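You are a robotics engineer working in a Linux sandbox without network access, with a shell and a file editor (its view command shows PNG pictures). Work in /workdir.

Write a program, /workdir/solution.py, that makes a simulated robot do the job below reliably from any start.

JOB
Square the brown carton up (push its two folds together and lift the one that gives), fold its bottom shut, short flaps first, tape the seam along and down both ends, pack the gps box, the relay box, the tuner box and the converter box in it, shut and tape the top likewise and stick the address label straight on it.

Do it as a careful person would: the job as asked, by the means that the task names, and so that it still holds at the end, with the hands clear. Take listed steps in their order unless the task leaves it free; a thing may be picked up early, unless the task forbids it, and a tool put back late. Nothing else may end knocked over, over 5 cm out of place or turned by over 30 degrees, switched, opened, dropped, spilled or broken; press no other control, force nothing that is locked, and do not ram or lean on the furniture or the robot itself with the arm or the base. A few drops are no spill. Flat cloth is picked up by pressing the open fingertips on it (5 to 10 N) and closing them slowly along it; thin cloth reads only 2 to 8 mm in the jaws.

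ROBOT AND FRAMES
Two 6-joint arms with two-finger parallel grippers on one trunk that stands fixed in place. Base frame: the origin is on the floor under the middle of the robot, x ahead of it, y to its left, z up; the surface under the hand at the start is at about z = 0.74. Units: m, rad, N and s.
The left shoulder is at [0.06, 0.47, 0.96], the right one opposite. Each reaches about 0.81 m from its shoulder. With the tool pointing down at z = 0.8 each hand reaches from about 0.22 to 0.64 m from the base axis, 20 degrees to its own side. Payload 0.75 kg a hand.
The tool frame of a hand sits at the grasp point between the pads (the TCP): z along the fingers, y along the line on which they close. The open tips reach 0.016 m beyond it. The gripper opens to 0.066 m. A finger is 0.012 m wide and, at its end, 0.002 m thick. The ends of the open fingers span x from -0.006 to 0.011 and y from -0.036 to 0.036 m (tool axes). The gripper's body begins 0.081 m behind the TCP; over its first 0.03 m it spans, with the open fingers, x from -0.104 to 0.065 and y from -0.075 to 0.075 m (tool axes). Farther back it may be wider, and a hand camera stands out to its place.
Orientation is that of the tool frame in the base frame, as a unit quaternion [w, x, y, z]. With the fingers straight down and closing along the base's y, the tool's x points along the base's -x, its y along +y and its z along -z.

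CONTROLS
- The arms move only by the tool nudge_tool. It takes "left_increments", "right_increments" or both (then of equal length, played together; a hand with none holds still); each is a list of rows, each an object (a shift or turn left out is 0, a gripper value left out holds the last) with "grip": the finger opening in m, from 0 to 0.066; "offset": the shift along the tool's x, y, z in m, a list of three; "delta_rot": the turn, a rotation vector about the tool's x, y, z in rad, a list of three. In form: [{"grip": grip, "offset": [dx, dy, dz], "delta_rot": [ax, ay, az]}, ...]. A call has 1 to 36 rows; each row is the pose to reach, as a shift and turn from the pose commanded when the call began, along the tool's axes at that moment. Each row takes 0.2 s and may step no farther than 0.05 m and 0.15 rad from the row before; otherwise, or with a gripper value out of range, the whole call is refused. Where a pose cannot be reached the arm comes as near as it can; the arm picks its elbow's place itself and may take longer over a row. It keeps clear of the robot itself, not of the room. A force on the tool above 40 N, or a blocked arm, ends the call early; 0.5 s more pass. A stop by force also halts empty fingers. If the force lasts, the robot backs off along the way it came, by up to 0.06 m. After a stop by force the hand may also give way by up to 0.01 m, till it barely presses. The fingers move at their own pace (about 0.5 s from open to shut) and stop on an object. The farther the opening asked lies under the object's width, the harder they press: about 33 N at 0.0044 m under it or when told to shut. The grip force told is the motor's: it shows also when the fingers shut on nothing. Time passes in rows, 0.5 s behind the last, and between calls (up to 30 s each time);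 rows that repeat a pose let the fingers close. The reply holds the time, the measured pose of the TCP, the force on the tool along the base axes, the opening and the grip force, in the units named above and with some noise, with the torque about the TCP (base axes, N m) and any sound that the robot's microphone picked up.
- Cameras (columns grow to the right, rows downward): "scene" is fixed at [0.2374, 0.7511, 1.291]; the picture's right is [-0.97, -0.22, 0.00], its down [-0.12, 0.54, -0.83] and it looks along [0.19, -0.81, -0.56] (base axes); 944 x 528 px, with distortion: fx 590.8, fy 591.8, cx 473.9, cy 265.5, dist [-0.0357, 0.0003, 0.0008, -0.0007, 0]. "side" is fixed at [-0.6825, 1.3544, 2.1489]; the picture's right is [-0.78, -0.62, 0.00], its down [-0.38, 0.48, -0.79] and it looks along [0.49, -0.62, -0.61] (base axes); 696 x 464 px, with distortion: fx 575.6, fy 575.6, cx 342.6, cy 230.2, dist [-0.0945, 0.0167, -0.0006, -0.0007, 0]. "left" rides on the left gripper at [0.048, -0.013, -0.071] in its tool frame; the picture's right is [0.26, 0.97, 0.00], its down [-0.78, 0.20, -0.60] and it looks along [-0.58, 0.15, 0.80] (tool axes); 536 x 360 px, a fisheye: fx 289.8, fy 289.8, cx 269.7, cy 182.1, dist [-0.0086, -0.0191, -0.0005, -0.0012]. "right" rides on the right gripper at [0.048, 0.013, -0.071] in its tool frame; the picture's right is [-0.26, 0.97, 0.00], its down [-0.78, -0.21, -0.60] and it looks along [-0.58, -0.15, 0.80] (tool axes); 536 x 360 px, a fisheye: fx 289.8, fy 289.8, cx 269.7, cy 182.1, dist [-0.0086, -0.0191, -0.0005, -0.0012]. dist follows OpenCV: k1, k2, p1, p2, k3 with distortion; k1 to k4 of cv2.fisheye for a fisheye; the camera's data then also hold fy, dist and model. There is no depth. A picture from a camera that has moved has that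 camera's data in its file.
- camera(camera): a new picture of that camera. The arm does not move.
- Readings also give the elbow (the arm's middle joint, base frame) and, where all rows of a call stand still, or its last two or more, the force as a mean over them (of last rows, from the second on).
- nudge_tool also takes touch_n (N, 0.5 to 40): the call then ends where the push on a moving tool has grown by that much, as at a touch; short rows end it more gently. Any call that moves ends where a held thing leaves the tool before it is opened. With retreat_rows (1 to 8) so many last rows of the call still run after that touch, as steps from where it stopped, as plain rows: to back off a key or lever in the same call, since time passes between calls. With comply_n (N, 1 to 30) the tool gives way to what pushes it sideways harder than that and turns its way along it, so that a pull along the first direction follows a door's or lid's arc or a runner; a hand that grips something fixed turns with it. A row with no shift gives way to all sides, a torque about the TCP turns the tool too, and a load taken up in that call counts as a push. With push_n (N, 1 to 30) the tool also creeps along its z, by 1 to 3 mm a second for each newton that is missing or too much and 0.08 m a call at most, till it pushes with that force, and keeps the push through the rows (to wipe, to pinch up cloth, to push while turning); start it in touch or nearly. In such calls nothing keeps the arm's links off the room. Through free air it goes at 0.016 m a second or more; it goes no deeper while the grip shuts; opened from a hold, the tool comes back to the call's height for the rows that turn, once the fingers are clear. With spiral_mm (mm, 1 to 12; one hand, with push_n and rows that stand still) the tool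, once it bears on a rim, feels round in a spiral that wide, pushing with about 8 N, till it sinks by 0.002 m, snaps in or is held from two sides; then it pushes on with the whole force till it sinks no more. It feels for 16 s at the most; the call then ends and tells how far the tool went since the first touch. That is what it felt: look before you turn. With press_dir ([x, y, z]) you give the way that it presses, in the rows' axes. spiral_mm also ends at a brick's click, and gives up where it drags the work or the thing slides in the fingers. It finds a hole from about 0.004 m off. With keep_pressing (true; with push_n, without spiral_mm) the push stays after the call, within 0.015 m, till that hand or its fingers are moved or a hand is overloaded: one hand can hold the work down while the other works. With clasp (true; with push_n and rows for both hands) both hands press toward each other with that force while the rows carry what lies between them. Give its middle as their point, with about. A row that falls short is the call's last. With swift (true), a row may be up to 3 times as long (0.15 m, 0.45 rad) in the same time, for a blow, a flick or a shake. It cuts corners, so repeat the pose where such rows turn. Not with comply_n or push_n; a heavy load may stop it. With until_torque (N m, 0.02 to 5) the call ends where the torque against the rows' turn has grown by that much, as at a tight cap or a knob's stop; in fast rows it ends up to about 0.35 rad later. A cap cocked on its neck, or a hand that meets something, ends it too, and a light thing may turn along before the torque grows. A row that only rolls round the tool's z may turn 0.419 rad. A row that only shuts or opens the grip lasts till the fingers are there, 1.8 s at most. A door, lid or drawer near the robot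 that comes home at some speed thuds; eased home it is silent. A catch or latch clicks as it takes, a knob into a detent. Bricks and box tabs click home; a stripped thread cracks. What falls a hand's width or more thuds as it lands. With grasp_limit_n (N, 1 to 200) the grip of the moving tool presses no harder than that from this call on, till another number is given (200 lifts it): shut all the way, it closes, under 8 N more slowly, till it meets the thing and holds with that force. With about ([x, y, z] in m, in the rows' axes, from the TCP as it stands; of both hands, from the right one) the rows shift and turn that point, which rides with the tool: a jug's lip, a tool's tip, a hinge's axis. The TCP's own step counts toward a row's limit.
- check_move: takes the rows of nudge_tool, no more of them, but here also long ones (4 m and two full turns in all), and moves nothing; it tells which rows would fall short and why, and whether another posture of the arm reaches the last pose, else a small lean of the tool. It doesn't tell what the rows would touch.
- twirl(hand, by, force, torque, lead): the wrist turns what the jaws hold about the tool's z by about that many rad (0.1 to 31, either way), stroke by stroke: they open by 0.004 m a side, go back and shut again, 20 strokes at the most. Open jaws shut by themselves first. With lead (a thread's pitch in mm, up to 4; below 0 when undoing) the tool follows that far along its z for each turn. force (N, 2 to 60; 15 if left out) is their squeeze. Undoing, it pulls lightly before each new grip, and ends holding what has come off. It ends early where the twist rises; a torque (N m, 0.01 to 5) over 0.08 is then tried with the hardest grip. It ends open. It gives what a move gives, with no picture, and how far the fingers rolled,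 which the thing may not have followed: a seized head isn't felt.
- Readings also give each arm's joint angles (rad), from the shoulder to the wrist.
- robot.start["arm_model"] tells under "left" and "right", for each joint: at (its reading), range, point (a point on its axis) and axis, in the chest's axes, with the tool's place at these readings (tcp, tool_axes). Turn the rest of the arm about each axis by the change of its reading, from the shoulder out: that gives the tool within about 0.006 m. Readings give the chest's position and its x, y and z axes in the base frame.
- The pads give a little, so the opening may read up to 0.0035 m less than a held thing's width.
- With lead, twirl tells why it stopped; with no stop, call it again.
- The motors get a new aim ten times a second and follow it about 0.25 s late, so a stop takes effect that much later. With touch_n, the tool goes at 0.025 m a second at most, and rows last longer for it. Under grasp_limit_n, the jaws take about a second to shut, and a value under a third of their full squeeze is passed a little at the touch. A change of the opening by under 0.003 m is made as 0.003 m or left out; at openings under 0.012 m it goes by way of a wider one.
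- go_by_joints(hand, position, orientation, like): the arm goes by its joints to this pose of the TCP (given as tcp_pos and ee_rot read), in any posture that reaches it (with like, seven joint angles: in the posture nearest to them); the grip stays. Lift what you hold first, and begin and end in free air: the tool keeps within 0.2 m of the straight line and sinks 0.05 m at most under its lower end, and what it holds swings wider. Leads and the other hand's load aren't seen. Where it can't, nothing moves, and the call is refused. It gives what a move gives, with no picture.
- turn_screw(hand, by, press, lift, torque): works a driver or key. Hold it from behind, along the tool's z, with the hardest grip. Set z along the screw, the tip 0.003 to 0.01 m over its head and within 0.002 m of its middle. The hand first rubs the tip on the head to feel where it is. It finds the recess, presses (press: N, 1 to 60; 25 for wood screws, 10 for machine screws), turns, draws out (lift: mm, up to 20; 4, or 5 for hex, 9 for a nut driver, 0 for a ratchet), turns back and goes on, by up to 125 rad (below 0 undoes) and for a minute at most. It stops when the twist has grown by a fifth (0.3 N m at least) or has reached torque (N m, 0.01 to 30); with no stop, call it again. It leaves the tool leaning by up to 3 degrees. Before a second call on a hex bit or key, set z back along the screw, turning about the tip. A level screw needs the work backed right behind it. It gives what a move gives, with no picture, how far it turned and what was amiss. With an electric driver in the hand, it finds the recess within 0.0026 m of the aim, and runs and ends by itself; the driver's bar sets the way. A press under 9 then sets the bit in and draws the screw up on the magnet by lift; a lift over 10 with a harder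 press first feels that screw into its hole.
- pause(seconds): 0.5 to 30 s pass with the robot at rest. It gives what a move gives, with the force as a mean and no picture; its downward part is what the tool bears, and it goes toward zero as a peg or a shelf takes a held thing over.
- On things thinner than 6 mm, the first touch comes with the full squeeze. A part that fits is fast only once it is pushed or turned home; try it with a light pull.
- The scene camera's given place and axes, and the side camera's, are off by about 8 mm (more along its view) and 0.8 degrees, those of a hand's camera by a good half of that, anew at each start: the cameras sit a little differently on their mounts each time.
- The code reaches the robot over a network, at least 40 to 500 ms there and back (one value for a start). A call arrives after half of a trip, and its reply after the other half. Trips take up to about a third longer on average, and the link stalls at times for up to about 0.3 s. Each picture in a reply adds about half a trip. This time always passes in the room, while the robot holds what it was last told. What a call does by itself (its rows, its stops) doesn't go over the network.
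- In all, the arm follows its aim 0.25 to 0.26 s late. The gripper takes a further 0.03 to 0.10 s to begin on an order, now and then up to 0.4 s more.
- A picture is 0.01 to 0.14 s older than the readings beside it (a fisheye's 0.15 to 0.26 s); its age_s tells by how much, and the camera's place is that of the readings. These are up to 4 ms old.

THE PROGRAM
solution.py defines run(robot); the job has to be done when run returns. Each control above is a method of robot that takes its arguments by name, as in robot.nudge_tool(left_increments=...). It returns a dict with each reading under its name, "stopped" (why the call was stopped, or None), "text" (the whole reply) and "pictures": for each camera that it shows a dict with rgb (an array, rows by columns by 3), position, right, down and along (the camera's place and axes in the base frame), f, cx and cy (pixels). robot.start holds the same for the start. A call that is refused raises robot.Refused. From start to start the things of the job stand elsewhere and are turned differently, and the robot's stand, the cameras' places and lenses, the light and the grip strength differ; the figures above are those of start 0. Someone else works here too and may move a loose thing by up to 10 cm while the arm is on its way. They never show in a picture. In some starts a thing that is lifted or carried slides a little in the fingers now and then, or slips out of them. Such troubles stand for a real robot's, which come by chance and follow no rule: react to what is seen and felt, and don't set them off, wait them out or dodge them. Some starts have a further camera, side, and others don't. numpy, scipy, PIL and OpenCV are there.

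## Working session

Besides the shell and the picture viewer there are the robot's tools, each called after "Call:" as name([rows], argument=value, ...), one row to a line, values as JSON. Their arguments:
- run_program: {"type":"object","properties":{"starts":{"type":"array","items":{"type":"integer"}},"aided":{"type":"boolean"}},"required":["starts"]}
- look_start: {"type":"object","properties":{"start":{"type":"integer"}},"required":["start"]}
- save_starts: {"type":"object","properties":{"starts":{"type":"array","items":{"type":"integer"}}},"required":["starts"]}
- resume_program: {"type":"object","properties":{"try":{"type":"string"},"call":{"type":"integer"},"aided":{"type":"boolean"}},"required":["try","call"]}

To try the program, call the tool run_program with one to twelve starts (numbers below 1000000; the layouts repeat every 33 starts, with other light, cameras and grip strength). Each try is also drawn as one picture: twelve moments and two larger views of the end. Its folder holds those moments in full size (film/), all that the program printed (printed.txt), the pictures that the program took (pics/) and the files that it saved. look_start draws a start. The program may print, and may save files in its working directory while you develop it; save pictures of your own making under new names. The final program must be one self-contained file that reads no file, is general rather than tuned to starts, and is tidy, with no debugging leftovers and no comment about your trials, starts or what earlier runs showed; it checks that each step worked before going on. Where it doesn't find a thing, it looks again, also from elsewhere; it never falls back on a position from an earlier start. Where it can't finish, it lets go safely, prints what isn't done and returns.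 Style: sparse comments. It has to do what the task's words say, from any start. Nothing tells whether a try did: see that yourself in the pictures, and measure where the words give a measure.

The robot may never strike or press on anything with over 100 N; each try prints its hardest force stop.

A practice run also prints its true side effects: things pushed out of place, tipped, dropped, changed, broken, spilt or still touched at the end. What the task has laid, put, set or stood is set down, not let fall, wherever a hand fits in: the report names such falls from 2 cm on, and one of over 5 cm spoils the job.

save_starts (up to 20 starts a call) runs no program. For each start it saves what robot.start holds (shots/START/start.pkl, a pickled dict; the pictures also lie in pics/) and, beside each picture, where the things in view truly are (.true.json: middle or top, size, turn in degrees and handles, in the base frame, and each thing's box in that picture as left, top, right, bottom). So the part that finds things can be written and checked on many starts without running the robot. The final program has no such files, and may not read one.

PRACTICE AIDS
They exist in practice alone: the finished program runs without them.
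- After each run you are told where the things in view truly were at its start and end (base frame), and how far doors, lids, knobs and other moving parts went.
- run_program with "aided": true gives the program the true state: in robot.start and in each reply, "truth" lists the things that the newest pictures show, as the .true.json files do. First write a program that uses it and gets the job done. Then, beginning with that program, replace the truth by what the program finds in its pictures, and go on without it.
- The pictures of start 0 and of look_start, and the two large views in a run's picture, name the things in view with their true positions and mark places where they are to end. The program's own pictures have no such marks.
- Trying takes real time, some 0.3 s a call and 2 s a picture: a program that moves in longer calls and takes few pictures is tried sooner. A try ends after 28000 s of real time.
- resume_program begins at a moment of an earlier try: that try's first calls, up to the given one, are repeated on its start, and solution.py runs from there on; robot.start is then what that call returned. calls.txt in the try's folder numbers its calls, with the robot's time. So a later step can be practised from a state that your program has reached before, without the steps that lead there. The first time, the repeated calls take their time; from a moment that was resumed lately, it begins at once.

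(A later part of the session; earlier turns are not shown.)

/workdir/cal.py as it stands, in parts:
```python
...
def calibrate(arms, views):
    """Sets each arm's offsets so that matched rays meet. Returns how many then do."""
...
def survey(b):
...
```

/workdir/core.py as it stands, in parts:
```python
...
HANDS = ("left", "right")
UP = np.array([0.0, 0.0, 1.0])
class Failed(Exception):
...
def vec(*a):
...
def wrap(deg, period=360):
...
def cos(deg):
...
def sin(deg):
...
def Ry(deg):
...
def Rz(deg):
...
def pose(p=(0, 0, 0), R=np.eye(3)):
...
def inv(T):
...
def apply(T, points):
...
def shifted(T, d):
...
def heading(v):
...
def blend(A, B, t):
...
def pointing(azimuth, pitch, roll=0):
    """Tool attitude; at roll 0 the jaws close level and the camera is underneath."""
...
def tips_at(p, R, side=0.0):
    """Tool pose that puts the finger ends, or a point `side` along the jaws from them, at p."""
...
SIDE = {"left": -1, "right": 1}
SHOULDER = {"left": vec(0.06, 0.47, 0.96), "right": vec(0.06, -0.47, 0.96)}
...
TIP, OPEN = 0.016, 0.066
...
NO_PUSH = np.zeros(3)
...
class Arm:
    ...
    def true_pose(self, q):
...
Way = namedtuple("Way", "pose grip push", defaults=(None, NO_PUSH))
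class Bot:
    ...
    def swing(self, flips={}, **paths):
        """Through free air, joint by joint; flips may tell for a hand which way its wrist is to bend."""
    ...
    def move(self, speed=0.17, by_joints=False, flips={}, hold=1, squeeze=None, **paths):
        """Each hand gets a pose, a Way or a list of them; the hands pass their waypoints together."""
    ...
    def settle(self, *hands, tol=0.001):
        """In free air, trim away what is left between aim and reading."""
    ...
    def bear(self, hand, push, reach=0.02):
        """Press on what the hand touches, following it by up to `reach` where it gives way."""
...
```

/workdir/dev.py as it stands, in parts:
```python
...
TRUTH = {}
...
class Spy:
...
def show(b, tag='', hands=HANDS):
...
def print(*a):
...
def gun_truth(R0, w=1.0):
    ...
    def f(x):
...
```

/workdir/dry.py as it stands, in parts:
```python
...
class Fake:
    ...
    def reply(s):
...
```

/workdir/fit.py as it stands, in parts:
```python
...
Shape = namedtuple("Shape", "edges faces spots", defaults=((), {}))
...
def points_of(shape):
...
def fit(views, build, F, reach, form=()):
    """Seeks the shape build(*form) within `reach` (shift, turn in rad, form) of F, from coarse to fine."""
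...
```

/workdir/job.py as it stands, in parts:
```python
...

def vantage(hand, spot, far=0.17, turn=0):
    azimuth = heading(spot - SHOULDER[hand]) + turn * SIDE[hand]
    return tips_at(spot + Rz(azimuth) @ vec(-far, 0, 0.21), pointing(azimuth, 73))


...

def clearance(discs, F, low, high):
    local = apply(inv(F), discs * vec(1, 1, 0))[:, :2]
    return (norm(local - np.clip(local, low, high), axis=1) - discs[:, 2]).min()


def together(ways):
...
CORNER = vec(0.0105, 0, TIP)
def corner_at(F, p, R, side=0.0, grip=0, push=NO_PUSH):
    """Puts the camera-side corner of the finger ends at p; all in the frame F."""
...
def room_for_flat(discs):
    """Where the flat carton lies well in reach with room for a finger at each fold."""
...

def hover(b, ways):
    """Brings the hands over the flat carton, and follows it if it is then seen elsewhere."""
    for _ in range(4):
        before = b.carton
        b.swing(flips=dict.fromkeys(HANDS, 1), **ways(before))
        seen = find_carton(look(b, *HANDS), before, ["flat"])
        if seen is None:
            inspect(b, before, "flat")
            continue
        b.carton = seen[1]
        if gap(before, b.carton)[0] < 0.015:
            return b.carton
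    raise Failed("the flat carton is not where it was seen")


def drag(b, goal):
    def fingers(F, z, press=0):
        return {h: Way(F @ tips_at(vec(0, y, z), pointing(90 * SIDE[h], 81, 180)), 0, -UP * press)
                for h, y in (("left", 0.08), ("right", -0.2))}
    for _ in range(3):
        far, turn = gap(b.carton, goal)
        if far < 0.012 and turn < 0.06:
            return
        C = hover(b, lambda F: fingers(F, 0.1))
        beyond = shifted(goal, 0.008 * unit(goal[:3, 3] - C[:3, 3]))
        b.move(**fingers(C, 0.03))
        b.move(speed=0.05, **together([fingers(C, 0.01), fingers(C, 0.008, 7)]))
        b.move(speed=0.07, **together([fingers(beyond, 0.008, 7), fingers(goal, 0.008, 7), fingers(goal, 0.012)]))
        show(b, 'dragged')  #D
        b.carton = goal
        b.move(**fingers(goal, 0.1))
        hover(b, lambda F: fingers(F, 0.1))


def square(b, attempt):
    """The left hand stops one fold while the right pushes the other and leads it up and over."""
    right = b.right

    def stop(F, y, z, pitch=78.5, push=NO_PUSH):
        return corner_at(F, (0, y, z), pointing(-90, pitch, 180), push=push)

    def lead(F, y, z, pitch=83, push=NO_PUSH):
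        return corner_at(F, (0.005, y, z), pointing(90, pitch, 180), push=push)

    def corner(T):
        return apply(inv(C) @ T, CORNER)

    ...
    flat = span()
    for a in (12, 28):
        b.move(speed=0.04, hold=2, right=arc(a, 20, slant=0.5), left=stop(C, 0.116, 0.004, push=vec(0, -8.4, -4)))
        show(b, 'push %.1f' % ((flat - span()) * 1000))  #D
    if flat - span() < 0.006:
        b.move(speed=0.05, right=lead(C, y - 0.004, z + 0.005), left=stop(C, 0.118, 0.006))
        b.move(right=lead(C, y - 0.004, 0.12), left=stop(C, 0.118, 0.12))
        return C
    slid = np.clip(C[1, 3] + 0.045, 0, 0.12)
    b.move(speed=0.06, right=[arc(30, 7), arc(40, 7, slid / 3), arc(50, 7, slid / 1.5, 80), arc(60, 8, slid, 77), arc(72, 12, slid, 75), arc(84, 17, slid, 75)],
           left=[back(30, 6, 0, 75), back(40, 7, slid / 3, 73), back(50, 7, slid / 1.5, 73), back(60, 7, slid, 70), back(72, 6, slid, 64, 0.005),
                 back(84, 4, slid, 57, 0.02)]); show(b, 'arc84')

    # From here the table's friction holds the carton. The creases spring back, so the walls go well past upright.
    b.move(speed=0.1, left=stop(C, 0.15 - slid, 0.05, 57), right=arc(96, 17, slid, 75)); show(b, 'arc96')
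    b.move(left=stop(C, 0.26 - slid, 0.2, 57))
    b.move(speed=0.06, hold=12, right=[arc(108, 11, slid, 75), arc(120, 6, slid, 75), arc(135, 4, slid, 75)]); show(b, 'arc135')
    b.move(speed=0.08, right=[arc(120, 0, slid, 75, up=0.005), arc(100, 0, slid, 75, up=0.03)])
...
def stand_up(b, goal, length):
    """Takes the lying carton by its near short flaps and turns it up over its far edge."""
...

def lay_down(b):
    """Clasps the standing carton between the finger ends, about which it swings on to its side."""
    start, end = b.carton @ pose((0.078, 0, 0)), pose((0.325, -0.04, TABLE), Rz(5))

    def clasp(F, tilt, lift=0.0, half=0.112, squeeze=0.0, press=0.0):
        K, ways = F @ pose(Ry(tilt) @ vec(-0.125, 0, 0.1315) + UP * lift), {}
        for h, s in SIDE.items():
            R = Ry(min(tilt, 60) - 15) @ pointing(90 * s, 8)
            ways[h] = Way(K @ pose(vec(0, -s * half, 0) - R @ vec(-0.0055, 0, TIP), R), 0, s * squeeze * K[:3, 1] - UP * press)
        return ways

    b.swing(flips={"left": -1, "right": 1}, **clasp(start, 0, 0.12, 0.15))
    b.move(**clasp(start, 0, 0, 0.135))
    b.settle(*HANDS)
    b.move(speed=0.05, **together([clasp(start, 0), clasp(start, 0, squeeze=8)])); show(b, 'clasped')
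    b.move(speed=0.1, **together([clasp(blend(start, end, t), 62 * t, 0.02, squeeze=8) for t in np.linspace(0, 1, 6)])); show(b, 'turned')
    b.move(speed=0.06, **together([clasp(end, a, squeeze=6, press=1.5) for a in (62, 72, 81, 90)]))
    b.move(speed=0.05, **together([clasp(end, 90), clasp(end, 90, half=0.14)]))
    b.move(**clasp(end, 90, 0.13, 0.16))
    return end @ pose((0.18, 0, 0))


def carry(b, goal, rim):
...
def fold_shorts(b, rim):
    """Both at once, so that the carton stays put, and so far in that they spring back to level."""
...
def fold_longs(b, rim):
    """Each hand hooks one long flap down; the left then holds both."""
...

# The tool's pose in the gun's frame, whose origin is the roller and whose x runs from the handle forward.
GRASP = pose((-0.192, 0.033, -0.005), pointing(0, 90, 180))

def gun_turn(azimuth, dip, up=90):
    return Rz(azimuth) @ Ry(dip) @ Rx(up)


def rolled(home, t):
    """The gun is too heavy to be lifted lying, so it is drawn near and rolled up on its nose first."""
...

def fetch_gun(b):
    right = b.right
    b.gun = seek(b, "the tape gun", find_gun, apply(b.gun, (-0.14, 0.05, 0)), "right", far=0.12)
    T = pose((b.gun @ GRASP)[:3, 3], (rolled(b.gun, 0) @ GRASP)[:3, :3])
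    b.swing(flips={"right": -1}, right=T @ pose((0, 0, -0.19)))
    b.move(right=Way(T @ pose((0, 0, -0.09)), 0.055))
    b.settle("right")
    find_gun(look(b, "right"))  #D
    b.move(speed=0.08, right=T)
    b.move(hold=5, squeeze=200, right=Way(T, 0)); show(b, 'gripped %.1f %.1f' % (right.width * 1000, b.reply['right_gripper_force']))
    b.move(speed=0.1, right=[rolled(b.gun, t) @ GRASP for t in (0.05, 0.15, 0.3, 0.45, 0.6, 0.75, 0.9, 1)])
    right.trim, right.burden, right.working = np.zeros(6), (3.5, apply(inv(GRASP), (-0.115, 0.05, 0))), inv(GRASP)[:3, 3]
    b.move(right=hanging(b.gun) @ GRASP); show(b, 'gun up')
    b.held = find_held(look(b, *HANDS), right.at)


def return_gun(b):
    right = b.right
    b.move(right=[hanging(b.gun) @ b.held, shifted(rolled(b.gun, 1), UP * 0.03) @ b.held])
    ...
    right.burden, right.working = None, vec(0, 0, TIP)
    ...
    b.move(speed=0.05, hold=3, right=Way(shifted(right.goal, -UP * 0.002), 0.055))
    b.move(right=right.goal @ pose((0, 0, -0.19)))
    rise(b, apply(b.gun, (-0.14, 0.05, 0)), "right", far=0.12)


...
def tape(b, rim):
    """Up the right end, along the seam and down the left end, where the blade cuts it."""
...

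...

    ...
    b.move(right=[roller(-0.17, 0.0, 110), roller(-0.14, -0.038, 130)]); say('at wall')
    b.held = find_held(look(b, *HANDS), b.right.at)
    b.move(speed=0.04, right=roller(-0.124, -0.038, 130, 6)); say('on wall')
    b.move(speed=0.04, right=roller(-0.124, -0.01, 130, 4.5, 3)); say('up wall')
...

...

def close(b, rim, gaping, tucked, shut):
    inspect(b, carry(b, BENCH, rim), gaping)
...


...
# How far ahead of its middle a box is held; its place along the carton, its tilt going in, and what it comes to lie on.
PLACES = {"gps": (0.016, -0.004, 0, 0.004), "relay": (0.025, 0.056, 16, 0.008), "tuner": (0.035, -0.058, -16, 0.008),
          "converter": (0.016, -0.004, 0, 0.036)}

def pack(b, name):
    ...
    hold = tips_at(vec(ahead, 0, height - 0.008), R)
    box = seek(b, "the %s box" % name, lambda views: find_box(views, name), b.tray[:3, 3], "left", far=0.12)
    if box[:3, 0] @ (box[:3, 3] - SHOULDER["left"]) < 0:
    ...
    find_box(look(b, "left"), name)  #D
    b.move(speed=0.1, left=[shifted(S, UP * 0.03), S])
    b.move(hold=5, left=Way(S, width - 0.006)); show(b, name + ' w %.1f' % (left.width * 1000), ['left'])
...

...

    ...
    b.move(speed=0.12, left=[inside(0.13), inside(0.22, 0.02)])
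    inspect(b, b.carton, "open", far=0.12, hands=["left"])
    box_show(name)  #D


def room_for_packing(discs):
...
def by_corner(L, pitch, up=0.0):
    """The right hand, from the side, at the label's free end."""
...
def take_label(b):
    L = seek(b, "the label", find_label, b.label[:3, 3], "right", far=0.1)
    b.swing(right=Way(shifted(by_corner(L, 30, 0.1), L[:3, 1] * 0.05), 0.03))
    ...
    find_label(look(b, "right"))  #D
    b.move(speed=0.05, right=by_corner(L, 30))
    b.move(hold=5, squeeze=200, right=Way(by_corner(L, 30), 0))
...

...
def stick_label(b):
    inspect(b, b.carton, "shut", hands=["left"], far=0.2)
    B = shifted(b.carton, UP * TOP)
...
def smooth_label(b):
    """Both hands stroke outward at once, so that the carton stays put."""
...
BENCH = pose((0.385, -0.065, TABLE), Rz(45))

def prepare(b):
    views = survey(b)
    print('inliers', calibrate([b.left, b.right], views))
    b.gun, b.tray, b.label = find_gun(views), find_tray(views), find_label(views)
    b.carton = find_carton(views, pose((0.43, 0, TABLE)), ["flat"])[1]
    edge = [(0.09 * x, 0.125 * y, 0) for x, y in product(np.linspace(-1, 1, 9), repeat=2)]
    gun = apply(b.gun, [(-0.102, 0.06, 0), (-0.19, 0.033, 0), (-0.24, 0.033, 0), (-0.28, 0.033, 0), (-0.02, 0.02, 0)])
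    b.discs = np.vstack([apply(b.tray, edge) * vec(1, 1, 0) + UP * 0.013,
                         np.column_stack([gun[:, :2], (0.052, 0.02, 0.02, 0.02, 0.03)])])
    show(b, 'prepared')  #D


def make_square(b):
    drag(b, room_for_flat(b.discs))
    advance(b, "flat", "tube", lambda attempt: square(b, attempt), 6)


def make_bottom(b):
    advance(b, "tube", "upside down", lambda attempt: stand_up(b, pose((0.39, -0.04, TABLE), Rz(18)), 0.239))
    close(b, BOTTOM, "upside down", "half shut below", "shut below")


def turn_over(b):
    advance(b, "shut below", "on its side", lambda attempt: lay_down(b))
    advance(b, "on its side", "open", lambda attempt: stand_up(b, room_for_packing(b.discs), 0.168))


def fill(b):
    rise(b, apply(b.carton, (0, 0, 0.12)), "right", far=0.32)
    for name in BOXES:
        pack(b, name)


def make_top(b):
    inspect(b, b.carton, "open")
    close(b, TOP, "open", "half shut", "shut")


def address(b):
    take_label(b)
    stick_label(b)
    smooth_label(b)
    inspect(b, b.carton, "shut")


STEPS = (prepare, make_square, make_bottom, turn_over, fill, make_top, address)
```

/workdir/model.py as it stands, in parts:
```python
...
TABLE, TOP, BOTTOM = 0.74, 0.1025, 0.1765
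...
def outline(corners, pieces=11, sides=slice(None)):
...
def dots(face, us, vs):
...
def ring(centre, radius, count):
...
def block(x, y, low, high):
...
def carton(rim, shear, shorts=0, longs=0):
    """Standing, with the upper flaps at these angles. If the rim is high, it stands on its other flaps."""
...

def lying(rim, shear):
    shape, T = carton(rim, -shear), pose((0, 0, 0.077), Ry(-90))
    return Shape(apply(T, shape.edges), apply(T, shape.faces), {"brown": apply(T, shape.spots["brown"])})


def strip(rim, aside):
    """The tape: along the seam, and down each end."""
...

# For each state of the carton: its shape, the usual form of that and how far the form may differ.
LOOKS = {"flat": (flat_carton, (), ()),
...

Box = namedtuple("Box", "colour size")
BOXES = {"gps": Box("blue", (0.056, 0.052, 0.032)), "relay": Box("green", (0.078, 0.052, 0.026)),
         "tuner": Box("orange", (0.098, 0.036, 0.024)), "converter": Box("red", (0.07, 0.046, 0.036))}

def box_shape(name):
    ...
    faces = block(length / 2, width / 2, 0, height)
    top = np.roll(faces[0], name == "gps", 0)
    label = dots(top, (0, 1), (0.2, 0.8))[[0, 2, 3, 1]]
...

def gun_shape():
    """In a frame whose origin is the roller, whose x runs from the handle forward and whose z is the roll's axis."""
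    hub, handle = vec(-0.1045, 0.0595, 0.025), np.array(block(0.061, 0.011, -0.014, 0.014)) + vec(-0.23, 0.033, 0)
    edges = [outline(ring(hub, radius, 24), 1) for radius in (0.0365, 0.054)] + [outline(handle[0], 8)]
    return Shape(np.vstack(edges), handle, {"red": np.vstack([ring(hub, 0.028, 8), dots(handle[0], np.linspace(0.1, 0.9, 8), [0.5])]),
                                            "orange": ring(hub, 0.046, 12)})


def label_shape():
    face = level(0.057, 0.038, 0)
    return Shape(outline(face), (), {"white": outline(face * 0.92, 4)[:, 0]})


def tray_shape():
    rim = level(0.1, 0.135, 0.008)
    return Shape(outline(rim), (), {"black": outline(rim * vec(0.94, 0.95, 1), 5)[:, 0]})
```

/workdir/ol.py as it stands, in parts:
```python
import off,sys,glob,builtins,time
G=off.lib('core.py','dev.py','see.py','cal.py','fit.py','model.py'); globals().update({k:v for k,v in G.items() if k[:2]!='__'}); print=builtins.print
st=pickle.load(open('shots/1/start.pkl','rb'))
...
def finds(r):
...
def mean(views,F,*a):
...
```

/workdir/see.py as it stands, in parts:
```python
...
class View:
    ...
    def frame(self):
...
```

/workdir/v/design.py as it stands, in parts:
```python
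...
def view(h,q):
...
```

View /workdir/v/a.png

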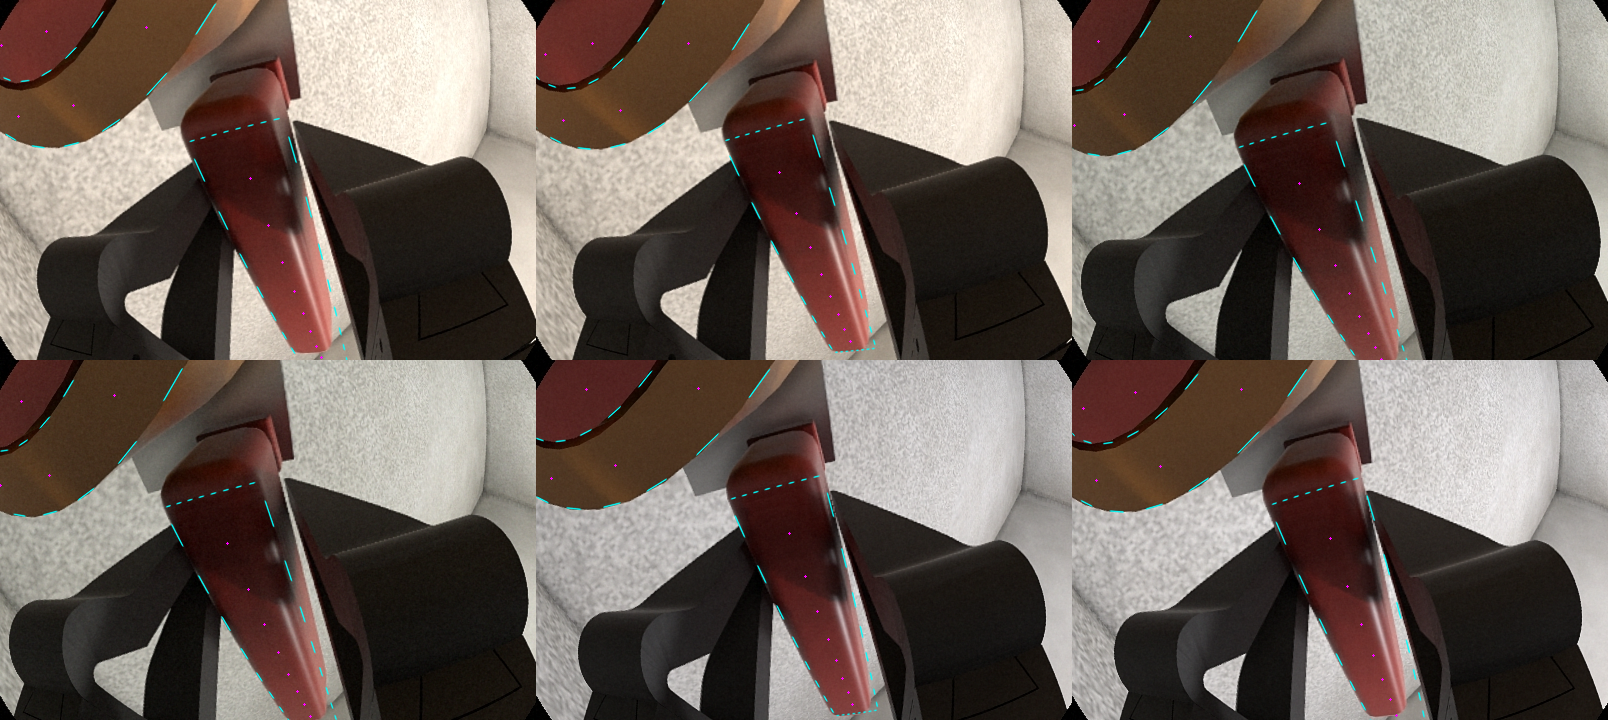

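```bash
cd /workdir && python3 - <<'E'
s=open('model.py').read()
old=s[s.index("def gun_shape():"):s.index("def label_shape")]
new='''def gun_shape():
    """In a frame whose origin is the roller, whose x runs from the handle forward and whose z is the roll's axis."""
    hub, handle = vec(-0.1045, 0.0595, 0.025), np.array(block(HD[0], HD[1], -0.014, HD[2])) + vec(HD[3], 0.033, 0)
    edges = [outline(ring(hub, radius, 48), 1) for radius in (HD[4], HD[5], HD[6])] + [outline(handle[0], 10)]
    return Shape(np.vstack(edges), handle, {"red": np.vstack([ring(hub, 0.028, 12), dots(handle[0], np.linspace(0.1, 0.9, 8), (0.2, 0.8))]),
                                            "orange": ring(hub, 0.046, 16)})


HD = [0.061, 0.011, 0.014, -0.23, 0.035, 0.038, 0.054]
# The tool's pose in the gun's frame.
GRASP = pose((-0.192, 0.033, -0.005), pointing(0, 90, 180))


def in_hand(slide, swivel):
    return pose((slide, 0, 0), Ry(swivel)) @ inv(GRASP)


def held_gun(slide, swivel):
    return moved(gun_shape(), in_hand(slide, swivel))


def moved(shape, T):
    return Shape(apply(T, shape.edges), apply(T, shape.faces), {name: apply(T, spots) for name, spots in shape.spots.items()})


'''
s=s.replace(old,new)
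old=s[s.index("def lying("):s.index("def strip")]
s=s.replace(old,'''def lying(rim, shear):
    return moved(carton(rim, -shear), pose((0, 0, 0.077), Ry(-90)))


''')
open('model.py','w').write(s)
E
cat > t5.py <<'E'
exec(open('/workdir/ol.py').read())
D=[]
for r in '121_start5 121_start1 121_start2 121_start7 121_start8 121_start6 122_start1 122_start6'.split():
  D+=[(r,f[1][-1:],f[2][0],f[3]) for f in finds(r) if f[0]=='held']
def test():
    R=[]
    for r,V,at,T in D:
        o=fit(V,held_gun,at,(0.001,0.002,0.002,0.005,0.005,0.02,0.012,8),(0,0)); B=inv(at@inv(GRASP))
        P=B@at@in_hand(*o.form); Q=B@o.pose@in_hand(*o.form); E=B@at@inv(T); R.append(np.r_[P[:3,3]*1000,Q[:3,3]*1000,E[:3,3]*1000,o.support])
    R=np.array(R); print(R[:,[0,2,3,4,5,6,7,8]].T.round().astype(int)); print((R[:,:3]-R[:,6:9]).mean(0).round(1),(R[:,:3]-R[:,6:9]).std(0).round(1),(R[:,3:6]-R[:,6:9]).mean(0).round(1),(R[:,3:6]-R[:,6:9]).std(0).round(1),R[:,9:].min(0).round(2))
H0=list(HD); out=[]
for r,V,at,T in D:
    def b2(*p): G['HD'][:]=p; return gun_shape()
    o=fit(V,b2,at@inv(T),(0.002,0.002,0.002,0,0,0.01,.004,.002,.004,.004,.002,.002,.002),H0); out.append(o.form)
print((np.median(out,0)*1000).round(1),(np.std(out,0)*1000).round(1))
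G['HD'][:]=H0; test(); G['HD'][:]=np.median(out,0); test()
E
python3 t5.py
```

```text
[  61.5   10.6   13.5 -230.1   36.8   36.9   52.8] [1.9 0.8 1.2 2.6 0.9 0.7 1.2]
[[  2   2   0   3   2   1   3   1   4   4   3   3   1   2   2   2   2   2   3   6]
 [-10 -10 -12  -5  -6  -7   0  -7 -10 -13 -12 -13  -7  -7  -4  -1  -7  -2 -10   1]
 [  3   3   1   2   2   1   3   2   5   5   4   4   4   4   3   3   2   3   3   5]
 [  7   7   3  -2   5   3   5   6   2   2   2   3   4   4   2   2   5   4  -3  -5]
 [-12 -11 -13  -5  -7  -6  -1  -7 -13 -15 -15 -15  -9  -7  -5  -3  -7  -2 -14  -3]
 [  2   4   0   1   1   1   1   4   1   4   0   2   5   3   4   2   2   4   0   1]
 [  1   1   0   1  -2  -2  -2   1  -4  -3  -3  -4   1   1   0   2  -3  -2  -2  -2]
 [ -8  -7 -10  -9 -11 -10  -6  -5  -9  -8  -9 -11   4   3   8   5  -6  -6  -2  -3]]
[ 0.1  1.1 -2.2] [2.2 2.  5.4] [ 0.9  4.  -3.5] [1.8 3.3 5.8] [0.42 0.34 0.03]
[[  1   1   0  -1  -1   1   1   1   3   3   3   3   3   2   2   2   0   0   1   1]
 [ -8  -9  -9  -9 -10  -6  -5  -4 -11 -10 -10 -11  -4  -2   3   3  -5  -6  -9  -8]
 [  2   2   0   0   0   1   1   1   3   4   3   3   3   3   2   2   1   1   2   2]
 [  5   6   5   5   5   4   4   4   1   1   1   1   2   2   0   0   4   5  -3  -1]
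 [ -9 -10 -10 -10  -9  -6  -4  -3 -12 -12 -12 -13  -4  -3   1   1  -4  -4 -12 -12]
 [  2   4   0   1   1   1   1   4   1   4   0   2   5   3   4   2   2   4   0   1]
 [  1   1   0   1  -2  -2  -2   1  -4  -3  -3  -4   1   1   0   2  -3  -2  -2  -2]
 [ -8  -7 -10  -9 -11 -10  -6  -5  -9  -8  -9 -11   4   3   8   5  -6  -6  -2  -3]]
[-0.8  1.1 -1.5] [1.7 2.  3. ] [-0.4  3.6 -2.3] [1.6 2.8 4. ] [0.53 0.31 0.03]
```

```bash
cd /workdir && cp job.py job_old.py && cp aid.py aid_old.py && python3 - <<'E'
s=open('model.py').read()
s=s.replace("block(HD[0], HD[1], -0.014, HD[2])) + vec(HD[3], 0.033, 0)","block(0.0615, 0.0106, -0.0135, 0.0135)) + vec(-0.23, 0.033, 0)").replace("(HD[4], HD[5], HD[6])","(0.0368, 0.0528)").replace("HD = [0.061, 0.011, 0.014, -0.23, 0.035, 0.038, 0.054]\n","")
a=s.index("# For each state of the carton"); e=s.index("Box = namedtuple")
s=s[:a]+s[e:]
s+='''

# A thing's shape, its height, the share of its edges that must be seen, its usual form and how far that may differ.
Look = namedtuple("Look", "build z need form give", defaults=((), ()))
LOOKS = {"flat carton": Look(flat_carton, TABLE, 0.22),
         "tube": Look(partial(lying, BOTTOM), TABLE, 0.22, (0,), (0.25,)),
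         "upturned carton": Look(partial(carton, BOTTOM), TABLE, 0.2, (0,), (0.15,)),
         "tucked bottom": Look(partial(carton, BOTTOM), TABLE, 0.25, (0, 94), (0.15, 12)),
         "shut bottom": Look(partial(carton, BOTTOM, shorts=90, longs=90), TABLE, 0.3, (0,), (0.15,)),
         "taped bottom": Look(partial(taped, BOTTOM), TABLE, 0.28, (0, 0), (0.1, 0.02)),
         "lying carton": Look(partial(lying, TOP), TABLE, 0.22, (0,), (0.1,)),
         "open carton": Look(partial(carton, TOP), TABLE, 0.2, (0,), (0.1,)),
         "tucked top": Look(partial(carton, TOP), TABLE, 0.25, (0, 94), (0.1, 12)),
         "shut top": Look(partial(carton, TOP, shorts=90, longs=90), TABLE, 0.3, (0,), (0.1,)),
         "taped top": Look(partial(taped, TOP), TABLE, 0.28, (0, 0), (0.1, 0.02)),
         "tape gun": Look(gun_shape, TABLE + 0.029, 0.5),
         "label": Look(label_shape, TABLE + 0.075, 0.5),
         "tray": Look(tray_shape, TABLE, 0.4),
         **{name: Look(partial(box_shape, name), TABLE + 0.004, 0.4) for name in BOXES}}


def middle(name, F):
    points = points_of(LOOKS[name].build(*LOOKS[name].form))
    return apply(F, (points.min(0) + points.max(0)) / 2)


def find(views, hopes, reach=0.13, turn=35):
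    """hopes: where each of some things, or states of a thing, would be. Gives the name and pose of the one that is seen."""
    fits = {}
    for name, near in hopes.items():
        build, z, need, form, give = LOOKS[name]
        found = fit(views, build, pose((*near[:2, 3], z), near[:3, :3]),
                    (reach, reach, min(0.001 * len(views) ** 2, 0.008), 0, 0, np.radians(turn), *give), form)
        if found.support[0] > need and found.support[1:].min() > 0.3:
            fits[name] = found
    name = max(fits, key=lambda name: fits[name].score, default=None)
    return name, name and fits[name].pose


def find_held(view):
    """The tool's pose in the frame of the gun that it holds."""
    found = fit([view], held_gun, view.arm.true_pose(view.read), (0.001, 0.002, 0.002, 0.005, 0.005, 0.02, 0.015, 10), (0, 0))
    return inv(in_hand(*found.form)) if found.support[0] > 0.35 else None
'''
s=s.replace('"gps": Box','"gps box": Box').replace('"relay": Box','"relay box": Box').replace('"tuner": Box','"tuner box": Box').replace('"converter": Box','"converter box": Box').replace('name == "gps"','name == "gps box"')
open('model.py','w').write(s)

s=open('job.py').read()
def sub(a,e,new):
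    global s
    i=s.index(a); j=s.index(e,i) if e else len(s); s=s[:i]+new+s[j:]
sub("def vantage(","def clearance(",'''def vantage(hand, spot, back=0.17, turn=0):
    """The tool's pose that puts a spot in the middle of what its camera sees past the fingers."""
    way = (spot - SHOULDER[hand])[:2]
    back, azimuth = np.clip(back, norm(way) - 0.5, norm(way) - 0.22), heading(way) + turn * SIDE[hand]
    return tips_at(spot + Rz(azimuth) @ vec(-back, 0, 0.21), pointing(azimuth, 24 + heading((back + 0.07, 0.28))))


def rise(b, spot, *hands, back=0.17, turn=0):
    b.swing(flips=dict.fromkeys(hands, 1), **{h: Way(vantage(h, spot, back, turn), OPEN) for h in hands})


def seek(b, hopes, *hands, back=0.17, turn=35):
    """Looks from above, and then from elsewhere, until one of the hopes is seen."""
    spot = middle(*next(iter(hopes.items())))
    for farther, higher, aside in ((0, 0, 0), (0.04, 0.04, 15), (0.08, 0.02, -12)):
        rise(b, spot + UP * higher, *hands, back=back + farther, turn=aside)
        name, F = find(look(b, *hands), hopes, 0.13 + farther, turn + 500 * farther)
        if name:
            return name, F
    raise Failed("the %s is not to be seen" % next(iter(hopes)))


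def approach(b, name, near, hands, stance, turn=35):
    """Takes a stance over a thing and looks again from there, as it may have been moved meanwhile."""
    for _ in range(4):
        near = seek(b, {name: near}, *hands, turn=turn)[1]
        stance(near)
        seen = find(look(b, *hands), {name: near}, 0.012, 5)[1]
        if seen is not None:
            return seen
        b.move(**{h: shifted(b.arm[h].goal, UP * 0.06) for h in hands})
    raise Failed("the %s does not stay where it was seen" % name)


def inspect(b, hopes, hands=HANDS, back=0.17):
    """Finds the carton, and tells in which of the states it is."""
    state, b.carton = seek(b, hopes, *hands, back=back)
    show(b, 'seen ' + state)  #D
    return state


def advance(b, before, after, step, tries=3):
    """Repeats a step until the carton is seen in the state that it leads to."""
    for attempt in range(tries):
        expected = step(attempt)
        if inspect(b, {after: expected, before: b.carton}) == after:
            return
    raise Failed("no %s came of the %s" % (after, before))


''')
sub("def hover(b, ways):","def drag(",'''def hover(b, ways):
    """Brings the hands over the flat carton, and follows it if it is then not seen there."""
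    for _ in range(4):
        b.swing(flips=dict.fromkeys(HANDS, 1), **{h: way._replace(grip=OPEN) for h, way in ways(b.carton).items()})
        seen = find(look(b, *HANDS), {"flat carton": b.carton}, 0.012, 4)[1]
        if seen is not None:
            b.carton = seen
            return seen
        inspect(b, {"flat carton": b.carton})
    raise Failed("the flat carton does not stay where it was seen")


''')
s=s.replace('''        b.carton = goal
        b.move(**fingers(goal, 0.1))
        hover(b, lambda F: fingers(F, 0.1))
''','''        b.move(**fingers(goal, 0.06))
        inspect(b, {"flat carton": goal})
''').replace("C = hover(b, lambda F: fingers(F, 0.1))","C = hover(b, lambda F: fingers(F, 0.13))")
sub("    right = b.right\n\n    def stop(","    slid = np.clip",'''    drag(b, room_for_flat(b.discs))
    left, right, foot = b.left, b.right, 0.012

    def stop(F, y, z, pitch=78.5, push=NO_PUSH):
        return corner_at(F, (0, y, z), pointing(-90, pitch, 180), push=push)

    # The hand leans so that, with one finger on the table, the other meets the fold just under its upper layer.
    def lead(F, y, z, pitch=78, push=NO_PUSH):
        return corner_at(F, (0.005, y, z), Ry((-9.5, -11, -8)[attempt % 3]) @ pointing(90, pitch, 170), foot, 0.02, push)

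    def corner(arm):
        return apply(inv(C) @ arm.at, CORNER + vec(0, foot * (arm is right), 0))

    def arc(a, force, slid=0.0, pitch=78, slant=1.0, up=0.0):
        return lead(C, y + 0.15 * (1 - cos(a)) - slid, z + 0.15 * sin(a) - 0.005 + 0.003 * min(a / 45, 1) + up, pitch,
                    vec(0, cos(a * slant), -sin(a * slant)) * force)

    def back(a, force, slid, pitch, up=0.0):
        return stop(C, 0.116 - slid - up * cos(a), 0.007 + up * sin(a), pitch, vec(0, -force, 0))

    def span():
        return norm(corner(right) - corner(left))

    C = hover(b, lambda F: dict(left=stop(F, 0.116, 0.13), right=lead(F, -0.268, 0.13)))
    b.move(left=stop(C, 0.116, 0.02), right=lead(C, -0.268, 0.025))
    b.move(speed=0.04, left=stop(C, 0.116, 0, push=-UP * 6), right=lead(C, -0.268, 0.006, push=-UP * 4))
    for h, force in zip(HANDS, (6, 4)):
        b.bear(h, -UP * force, 0.008)
    low, z = corner(left)[2], corner(right)[2]
    b.move(speed=0.03, right=[lead(C, -0.268, z + 0.002), lead(C, -0.25, z + 0.002, push=vec(0, 3, 0))]); show(b, 'close up low %.1f touch %.1f up %.1f' % (low * 1000, z * 1000, (corner(right)[2] - z) * 1000))
    b.move(speed=0.03, right=lead(C, corner(right)[1], z, push=vec(0, 4, -4)))
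    (_, y, z), flat = corner(right), span(); show(b, 'down %.1f y %.0f span %.0f' % (z * 1000, y * 1000, flat * 1000))
    b.move(speed=0.025, right=[lead(C, y, z, push=vec(0, 8, -1)), arc(12, 8, slant=0)]); show(b, 'lift %.1f' % ((flat - span()) * 1000))
    for a in (12, 28) if flat - span() < 0.018 else ():
        if a == 12:
            flat = span()
        b.move(speed=0.04, hold=2, right=arc(a, 20, slant=0.5), left=stop(C, 0.116, low, push=vec(0, -8.4, -5)))
        show(b, 'push %.1f' % ((flat - span()) * 1000))  #D
    if not 0.006 < flat - span() < 0.018:
        b.move(speed=0.05, right=lead(C, y - 0.004, z + 0.008), left=stop(C, 0.118, 0.006))
        b.move(right=lead(C, y - 0.004, 0.12), left=stop(C, 0.118, 0.12))
        return C @ pose((0.1255, 0, 0))
''')
s=s.replace("arc(50, 7, slid / 1.5, 80)","arc(50, 7, slid / 1.5)")
s=s.replace('''def lay_down(b):''','''def swivel(b, yaw):
    """Turns the standing carton on the spot, between open fingers at its short walls."""
    start = b.carton
    goal = pose(start[:3, 3], Rz(yaw))

    def cage(F, half, z=0.14, squeeze=0):
        return {h: corner_at(F, (0, -s * half, z), pointing(90 * s, 45), grip=OPEN, push=vec(0, s * squeeze, 0))
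                for h, s in SIDE.items()}
    b.swing(**cage(start, 0.14, 0.22))
    b.move(**cage(start, 0.13))
    b.move(speed=0.06, **together([cage(blend(start, goal, t), 0.11, squeeze=3) for t in (0, 0, 0.33, 0.67, 1)] + [cage(goal, 0.14)]))
    b.move(**cage(goal, 0.15, 0.22))
    return goal


def lay_down(b):''')
s=s.replace('''    start, end = b.carton @ pose((0.078, 0, 0)), pose((0.325, -0.04, TABLE), Rz(5))
''','''    if heading(b.carton[:3, 0]) > 25:
        inspect(b, {"taped bottom": swivel(b, 12)})
    start, end = b.carton @ pose((0.078, 0, 0)), pose((0.325, -0.04, TABLE), Rz(5))
''')
sub("# The tool's pose in the gun's frame, whose","def gun_turn","")
sub("def fetch_gun(b):","    b.move(speed=0.1, right=[rolled(b.gun, t) @ GRASP",'''def over_gun(home, up=0.0, lean=0):
    T = pose((home @ GRASP)[:3, 3], (rolled(home, 0) @ GRASP)[:3, :3])
    return T @ pose((0, 0, -up), Ry(lean))


def fetch_gun(b):
    right = b.right

    def stance(F):
        b.swing(flips={"right": -1}, right=over_gun(F, 0.18, 18))
        b.move(right=Way(over_gun(F, 0.1), 0.055))
        b.settle("right")
    b.gun = approach(b, "tape gun", b.gun, ["right"], stance)
    b.move(speed=0.08, right=over_gun(b.gun))
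    b.move(hold=5, squeeze=200, right=Way(right.goal, 0)); show(b, 'gripped %.1f %.1f' % (right.width * 1000, b.reply['right_gripper_force']))
''')
s=s.replace("    b.held = find_held(look(b, *HANDS), right.at)\n","    b.held = GRASP\n")
s=s.replace('''    b.move(right=right.goal @ pose((0, 0, -0.19)))
    rise(b, apply(b.gun, (-0.14, 0.05, 0)), "right", far=0.12)
''','''    b.move(right=[right.goal @ pose((0, 0, -0.06)), over_gun(b.gun, 0.18, 18)])
    rise(b, middle("tape gun", b.gun), "right")
''')
s=s.replace('''    b.held = find_held(look(b, *HANDS), b.right.at)
''','''    b.held = find_held(*look(b, "right"))
    if b.held is None:
        b.held = GRASP
''')
sub("def close(b, rim","# ----",'''def close(b, rim, gaping, end):
    tucked, shut, done = ("%s %s" % (state, end) for state in ("tucked", "shut", "taped"))
    inspect(b, {gaping: carry(b, BENCH, rim)})
    advance(b, gaping, tucked, lambda attempt: fold_shorts(b, rim))
    inspect(b, {shut: fold_longs(b, rim)}, ["right"])
    fetch_gun(b)
    tape(b, rim)
    return_gun(b)
    if inspect(b, {done: b.carton, tucked: b.carton}) != done:
        raise Failed("the tape does not hold")


''')
s=s.replace('{"gps": (','{"gps box": (').replace('"relay": (','"relay box": (').replace('"tuner": (','"tuner box": (').replace('"converter": (','"converter box": (')
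sub('    box = seek(b, "the %s box"',"    b.move(speed=0.1, left=[shifted(S, UP * 0.03), S])",'''
    def grasp(F):
        return F @ pose(R=Rz(180 * (F[:3, 0] @ (F[:3, 3] - SHOULDER["left"]) < 0))) @ hold

    def stance(F):
        b.swing(left=grasp(F) @ pose((0, 0, -0.11)))
        b.settle("left")
    S = grasp(approach(b, name, b.boxes[name], ["left"], stance, 90))
''')
s=s.replace('''    inspect(b, b.carton, "open", far=0.12, hands=["left"])
''','''    inspect(b, {"open carton": b.carton})
''')
sub('    L = seek(b, "the label"',"    b.move(speed=0.05, right=by_corner(L, 30))",'''    def stance(L):
        b.swing(right=Way(shifted(by_corner(L, 30, 0.1), L[:3, 1] * 0.05), 0.03))
        b.move(right=shifted(by_corner(L, 30), L[:3, 1] * 0.04))
        b.settle("right")
    L = approach(b, "label", b.label, ["right"], stance)
''')
s=s.replace('inspect(b, b.carton, "shut", hands=["left"], far=0.2)','inspect(b, {"taped top": b.carton}, ["left"], 0.2)')
sub("def prepare(b):",None,'''def prepare(b):
    """Calibrates the arms and finds everything in the same pictures."""
    views = survey(b)
    print('inliers', calibrate([b.left, b.right], views))
    found = {}
    for name, place, reach, turn in (("flat carton", (0.43, 0), 0.18, 45), ("tape gun", (0.66, -0.4), 0.2, 50),
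                                     ("label", (0.4, -0.5), 0.17, 45), ("tray", (0.47, 0.33), 0.18, 90),
                                     *((name, (0.47, 0.33), 0.22, 90) for name in BOXES)):
        hope = {name: pose((*place, LOOKS[name].z))}
        found[name] = find(views, hope, reach, turn)[1]
        if found[name] is None:
            found[name] = seek(b, hope, "left" if place[1] > 0 else "right", turn=turn)[1]

    # The calibration leaves the height least certain, and the things on the table tell it.
    drop = UP * np.mean([F[2, 3] - LOOKS[name].z for name, F in found.items() if name != "tray"])
    print('drop', drop[2] * 1000)  #D
    for arm in b.arm.values():
        arm.shift = arm.shift - drop
    found = {name: shifted(F, -drop) for name, F in found.items()}
    b.carton, b.gun, b.label = found["flat carton"], found["tape gun"], found["label"]
    b.boxes = {name: found[name] for name in BOXES}
    edge = [(0.09 * x, 0.125 * y, 0) for x, y in product(np.linspace(-1, 1, 9), repeat=2)]
    gun = apply(b.gun, [(-0.102, 0.06, 0), (-0.19, 0.033, 0), (-0.24, 0.033, 0), (-0.28, 0.033, 0), (-0.02, 0.02, 0)])
    b.discs = np.vstack([apply(found["tray"], edge) * vec(1, 1, 0) + UP * 0.013,
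                         np.column_stack([gun[:, :2], (0.052, 0.02, 0.02, 0.02, 0.03)])])
    show(b, 'prepared')  #D


def make_square(b):
    advance(b, "flat carton", "tube", lambda attempt: square(b, attempt), 6)


def make_bottom(b):
    advance(b, "tube", "upturned carton", lambda attempt: stand_up(b, pose((0.39, -0.04, TABLE), Rz(18)), 0.239))
    close(b, BOTTOM, "upturned carton", "bottom")


def turn_over(b):
    advance(b, "taped bottom", "lying carton", lambda attempt: lay_down(b))
    advance(b, "lying carton", "open carton", lambda attempt: stand_up(b, room_for_packing(b.discs), 0.168))


def fill(b):
    for name in BOXES:
        rise(b, middle("open carton", b.carton), "right", back=0.32)
        pack(b, name)


def make_top(b):
    close(b, TOP, "open carton", "top")


def address(b):
    take_label(b)
    stick_label(b)
    smooth_label(b)
    inspect(b, {"taped top": b.carton})


STEPS = (prepare, make_square, make_bottom, turn_over, fill, make_top, address)
''')
open('job.py','w').write(s)
E
cat > aid.py <<'E'

FINDS = []
DRY = {}
def now(n): return TRUTH.get('brown carton ' + n, {}).get('now', 0)
def true_carton():
    t = TRUTH['brown carton']; c = t['centre']; s = -0.075 * cos(now('left wall'))
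    F = pose((c[0], c[1], TABLE), Rz(wrap(t['yaw'] + 90, 180)))
    if t['tilt'] < 30: return ('flat carton', F) if now('left wall') < 45 else ('tube', F @ pose((0.1255, s, 0)))
    if t['tilt'] > 150: return 'lying carton', F @ pose((0.0545, s, 0))
    end, first, x = ('bottom', 'upturned carton', 0.0768) if c[2] > 0.83 else ('top', 'open carton', -0.0768)
    a = lambda *w: min(now('%s %s flap' % (k, end)) for k in w)
    return 'shut ' + end if a('front', 'back') > 75 else 'tucked ' + end if a('left', 'right') > 75 else first, F @ pose((x, s, 0))
def true_gun():
    t = TRUTH['red tape gun']; R = Rz(heading(vec(*t['centre']) - t['handles'][0]) - 10.25); return pose(t['centre'] - R @ vec(-0.141, 0.05, 0), R)
def true_thing(name):
    if name in BOXES: t = TRUTH[name]; return name, pose((*t['centre'][:2], t['foot_top_z'][0]), Rz(t['yaw'] + (0 if name == 'gps box' else 90)))
    if name == 'tray': t = TRUTH['black order tray']; return name, pose((*t['centre'][:2], TABLE), Rz(t['yaw']))
    if name == 'label': t = TRUTH['address label']; return name, pose(t['centre'], Rz(t['yaw'] + 90))
    return (name, true_gun()) if name == 'tape gun' else true_carton()
_find, _fit, _held, _look = find, fit, find_held, look
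FITS = []
def fit(*a): FITS.append(_fit(*a)); return FITS[-1]
def find(views, hopes, reach=0.13, turn=35):
    first = next(iter(hopes))
    if DRY: return first, (true_thing(first)[1] if len(views) > 6 else hopes[first])
    FITS.clear(); name, F = _find(views, hopes, reach, turn); true = None
    o = '   find %s: %s' % (first, 'NONE' if not name else 'ok' if name == first else name.upper()) + ''.join(' (%.0f %s)' % (f.score, ' '.join('%.2f' % s for s in f.support).replace('0.', '.')) for f in FITS)
    try:
        true = true_thing(first); D = inv(true[1]) @ (F if name else FITS[0].pose); e = np.r_[D[:3, 3] * 1000, wrap(heading(D[:3, 0]), 180)]
        o += ' err %d,%d,%d %.1f' % (*e[:3].round(), e[3]) + ('' if true[0].replace('shut', 'taped') == (name or '').replace('shut', 'taped') else ' TRULY ' + true[0]) + (' FAR' if norm(e[:2]) > 15 else '')
    except KeyError: pass
    print(o); FINDS.append(('find', list(views), (hopes, reach, turn), (name, F), true, dict(TRUTH))); return name, F
def find_held(view):
    if DRY: return GRASP
    H = _held(view); at = view.arm.true_pose(view.read); o = lambda H: H is not None and ((GRASP @ inv(H))[:3, 3] * 1000).round()
    T = inv(gun_truth((at @ inv(GRASP))[:3, :3], 0)) @ at if TRUTH else None
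    print('   held', o(H), 'true', o(T), FITS[-1].support.round(2)); FINDS.append(('held', [view], (), H, T, dict(TRUTH))); return H
def box_show(name):
    if TRUTH: t = TRUTH[name]; print('   at', (apply(inv(true_carton()[1]), t['centre']) * 1000).round(), t['yaw'], t['tilt'])
def label_show(t='', B=np.eye(4)):
    if TRUTH: l = TRUTH['address label']; print('   label', t, (apply(inv(B), l['centre']) * 1000).round(), 'yaw %.0f' % (l['yaw'] - heading(B[:3, 0])), l['tilt'], (vec(*l['foot_top_z']) - B[2, 3]) * 1000)
def look(b, *hands):
    v = _look(b, *hands); f = traceback.extract_stack()[-2]; FINDS.append(('look', v, (f.name, b.robot.n), None, None, dict(TRUTH))); return v
E
sed -i 's#./mk see.py cal.py model.py#./mk see.py cal.py fit.py model.py#' go; ./go && python3 dry.py 1 6 9 10 2>&1 | cut -c1-220
```

```text
1 t188 l M12.4@42 q5 2.63@89 r M13.3@168 q5 2.33@89 ymin -0.51@19 gun 
   DRY platform -6 t89 ['stand_up:1151'] <- == make_square [71 t83] 
   DRY platform -6 t91 ['stand_up:1152'] <- == make_square [71 t83] 
   ['442,run', '1562,run', '1533,make_bottom', '1382,close', '1303,fetch_gun', '984,approach', '1300,stance', '282,swing', '296,move', '311,leg', '181,need'] sol.Failed: the <- seen shut bottom [123 t1
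6 t188 l M12.6@44 q5 2.57@89 r M13.3@167 q5 2.40@91 ymin -0.51@19 gun 
   DRY platform 1 t89 ['stand_up:1151'] <- == make_square [71 t83] 
   DRY platform 2 t91 ['stand_up:1152'] <- == make_square [71 t83] 
   ['442,run', '1562,run', '1533,make_bottom', '1382,close', '1303,fetch_gun', '984,approach', '1300,stance', '282,swing', '296,move', '311,leg', '181,need'] sol.Failed: the <- seen shut bottom [123 t1
9 t188 l M13.4@42 q5 2.54@92 r M13.3@168 q5 2.43@89 ymin -0.51@19 gun 
   DRY platform -6 t89 ['stand_up:1151'] <- == make_square [71 t83] 
   DRY platform -6 t92 ['stand_up:1152'] <- == make_square [71 t83] 
   ['442,run', '1562,run', '1533,make_bottom', '1382,close', '1303,fetch_gun', '984,approach', '1300,stance', '282,swing', '296,move', '311,leg', '181,need'] sol.Failed: the <- seen shut bottom [123 t1
10 t189 l M12.5@45 q5 2.58@92 r M13.3@168 q5 2.39@90 ymin -0.51@19 gun 
   DRY platform 1 t90 ['stand_up:1151'] <- == make_square [71 t83] 
   DRY platform 2 t92 ['stand_up:1152'] <- == make_square [71 t83] 
   ['442,run', '1562,run', '1533,make_bottom', '1382,close', '1303,fetch_gun', '984,approach', '1300,stance', '282,swing', '296,move', '311,leg', '181,need'] sol.Failed: the <- seen shut bottom [123 t1
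```

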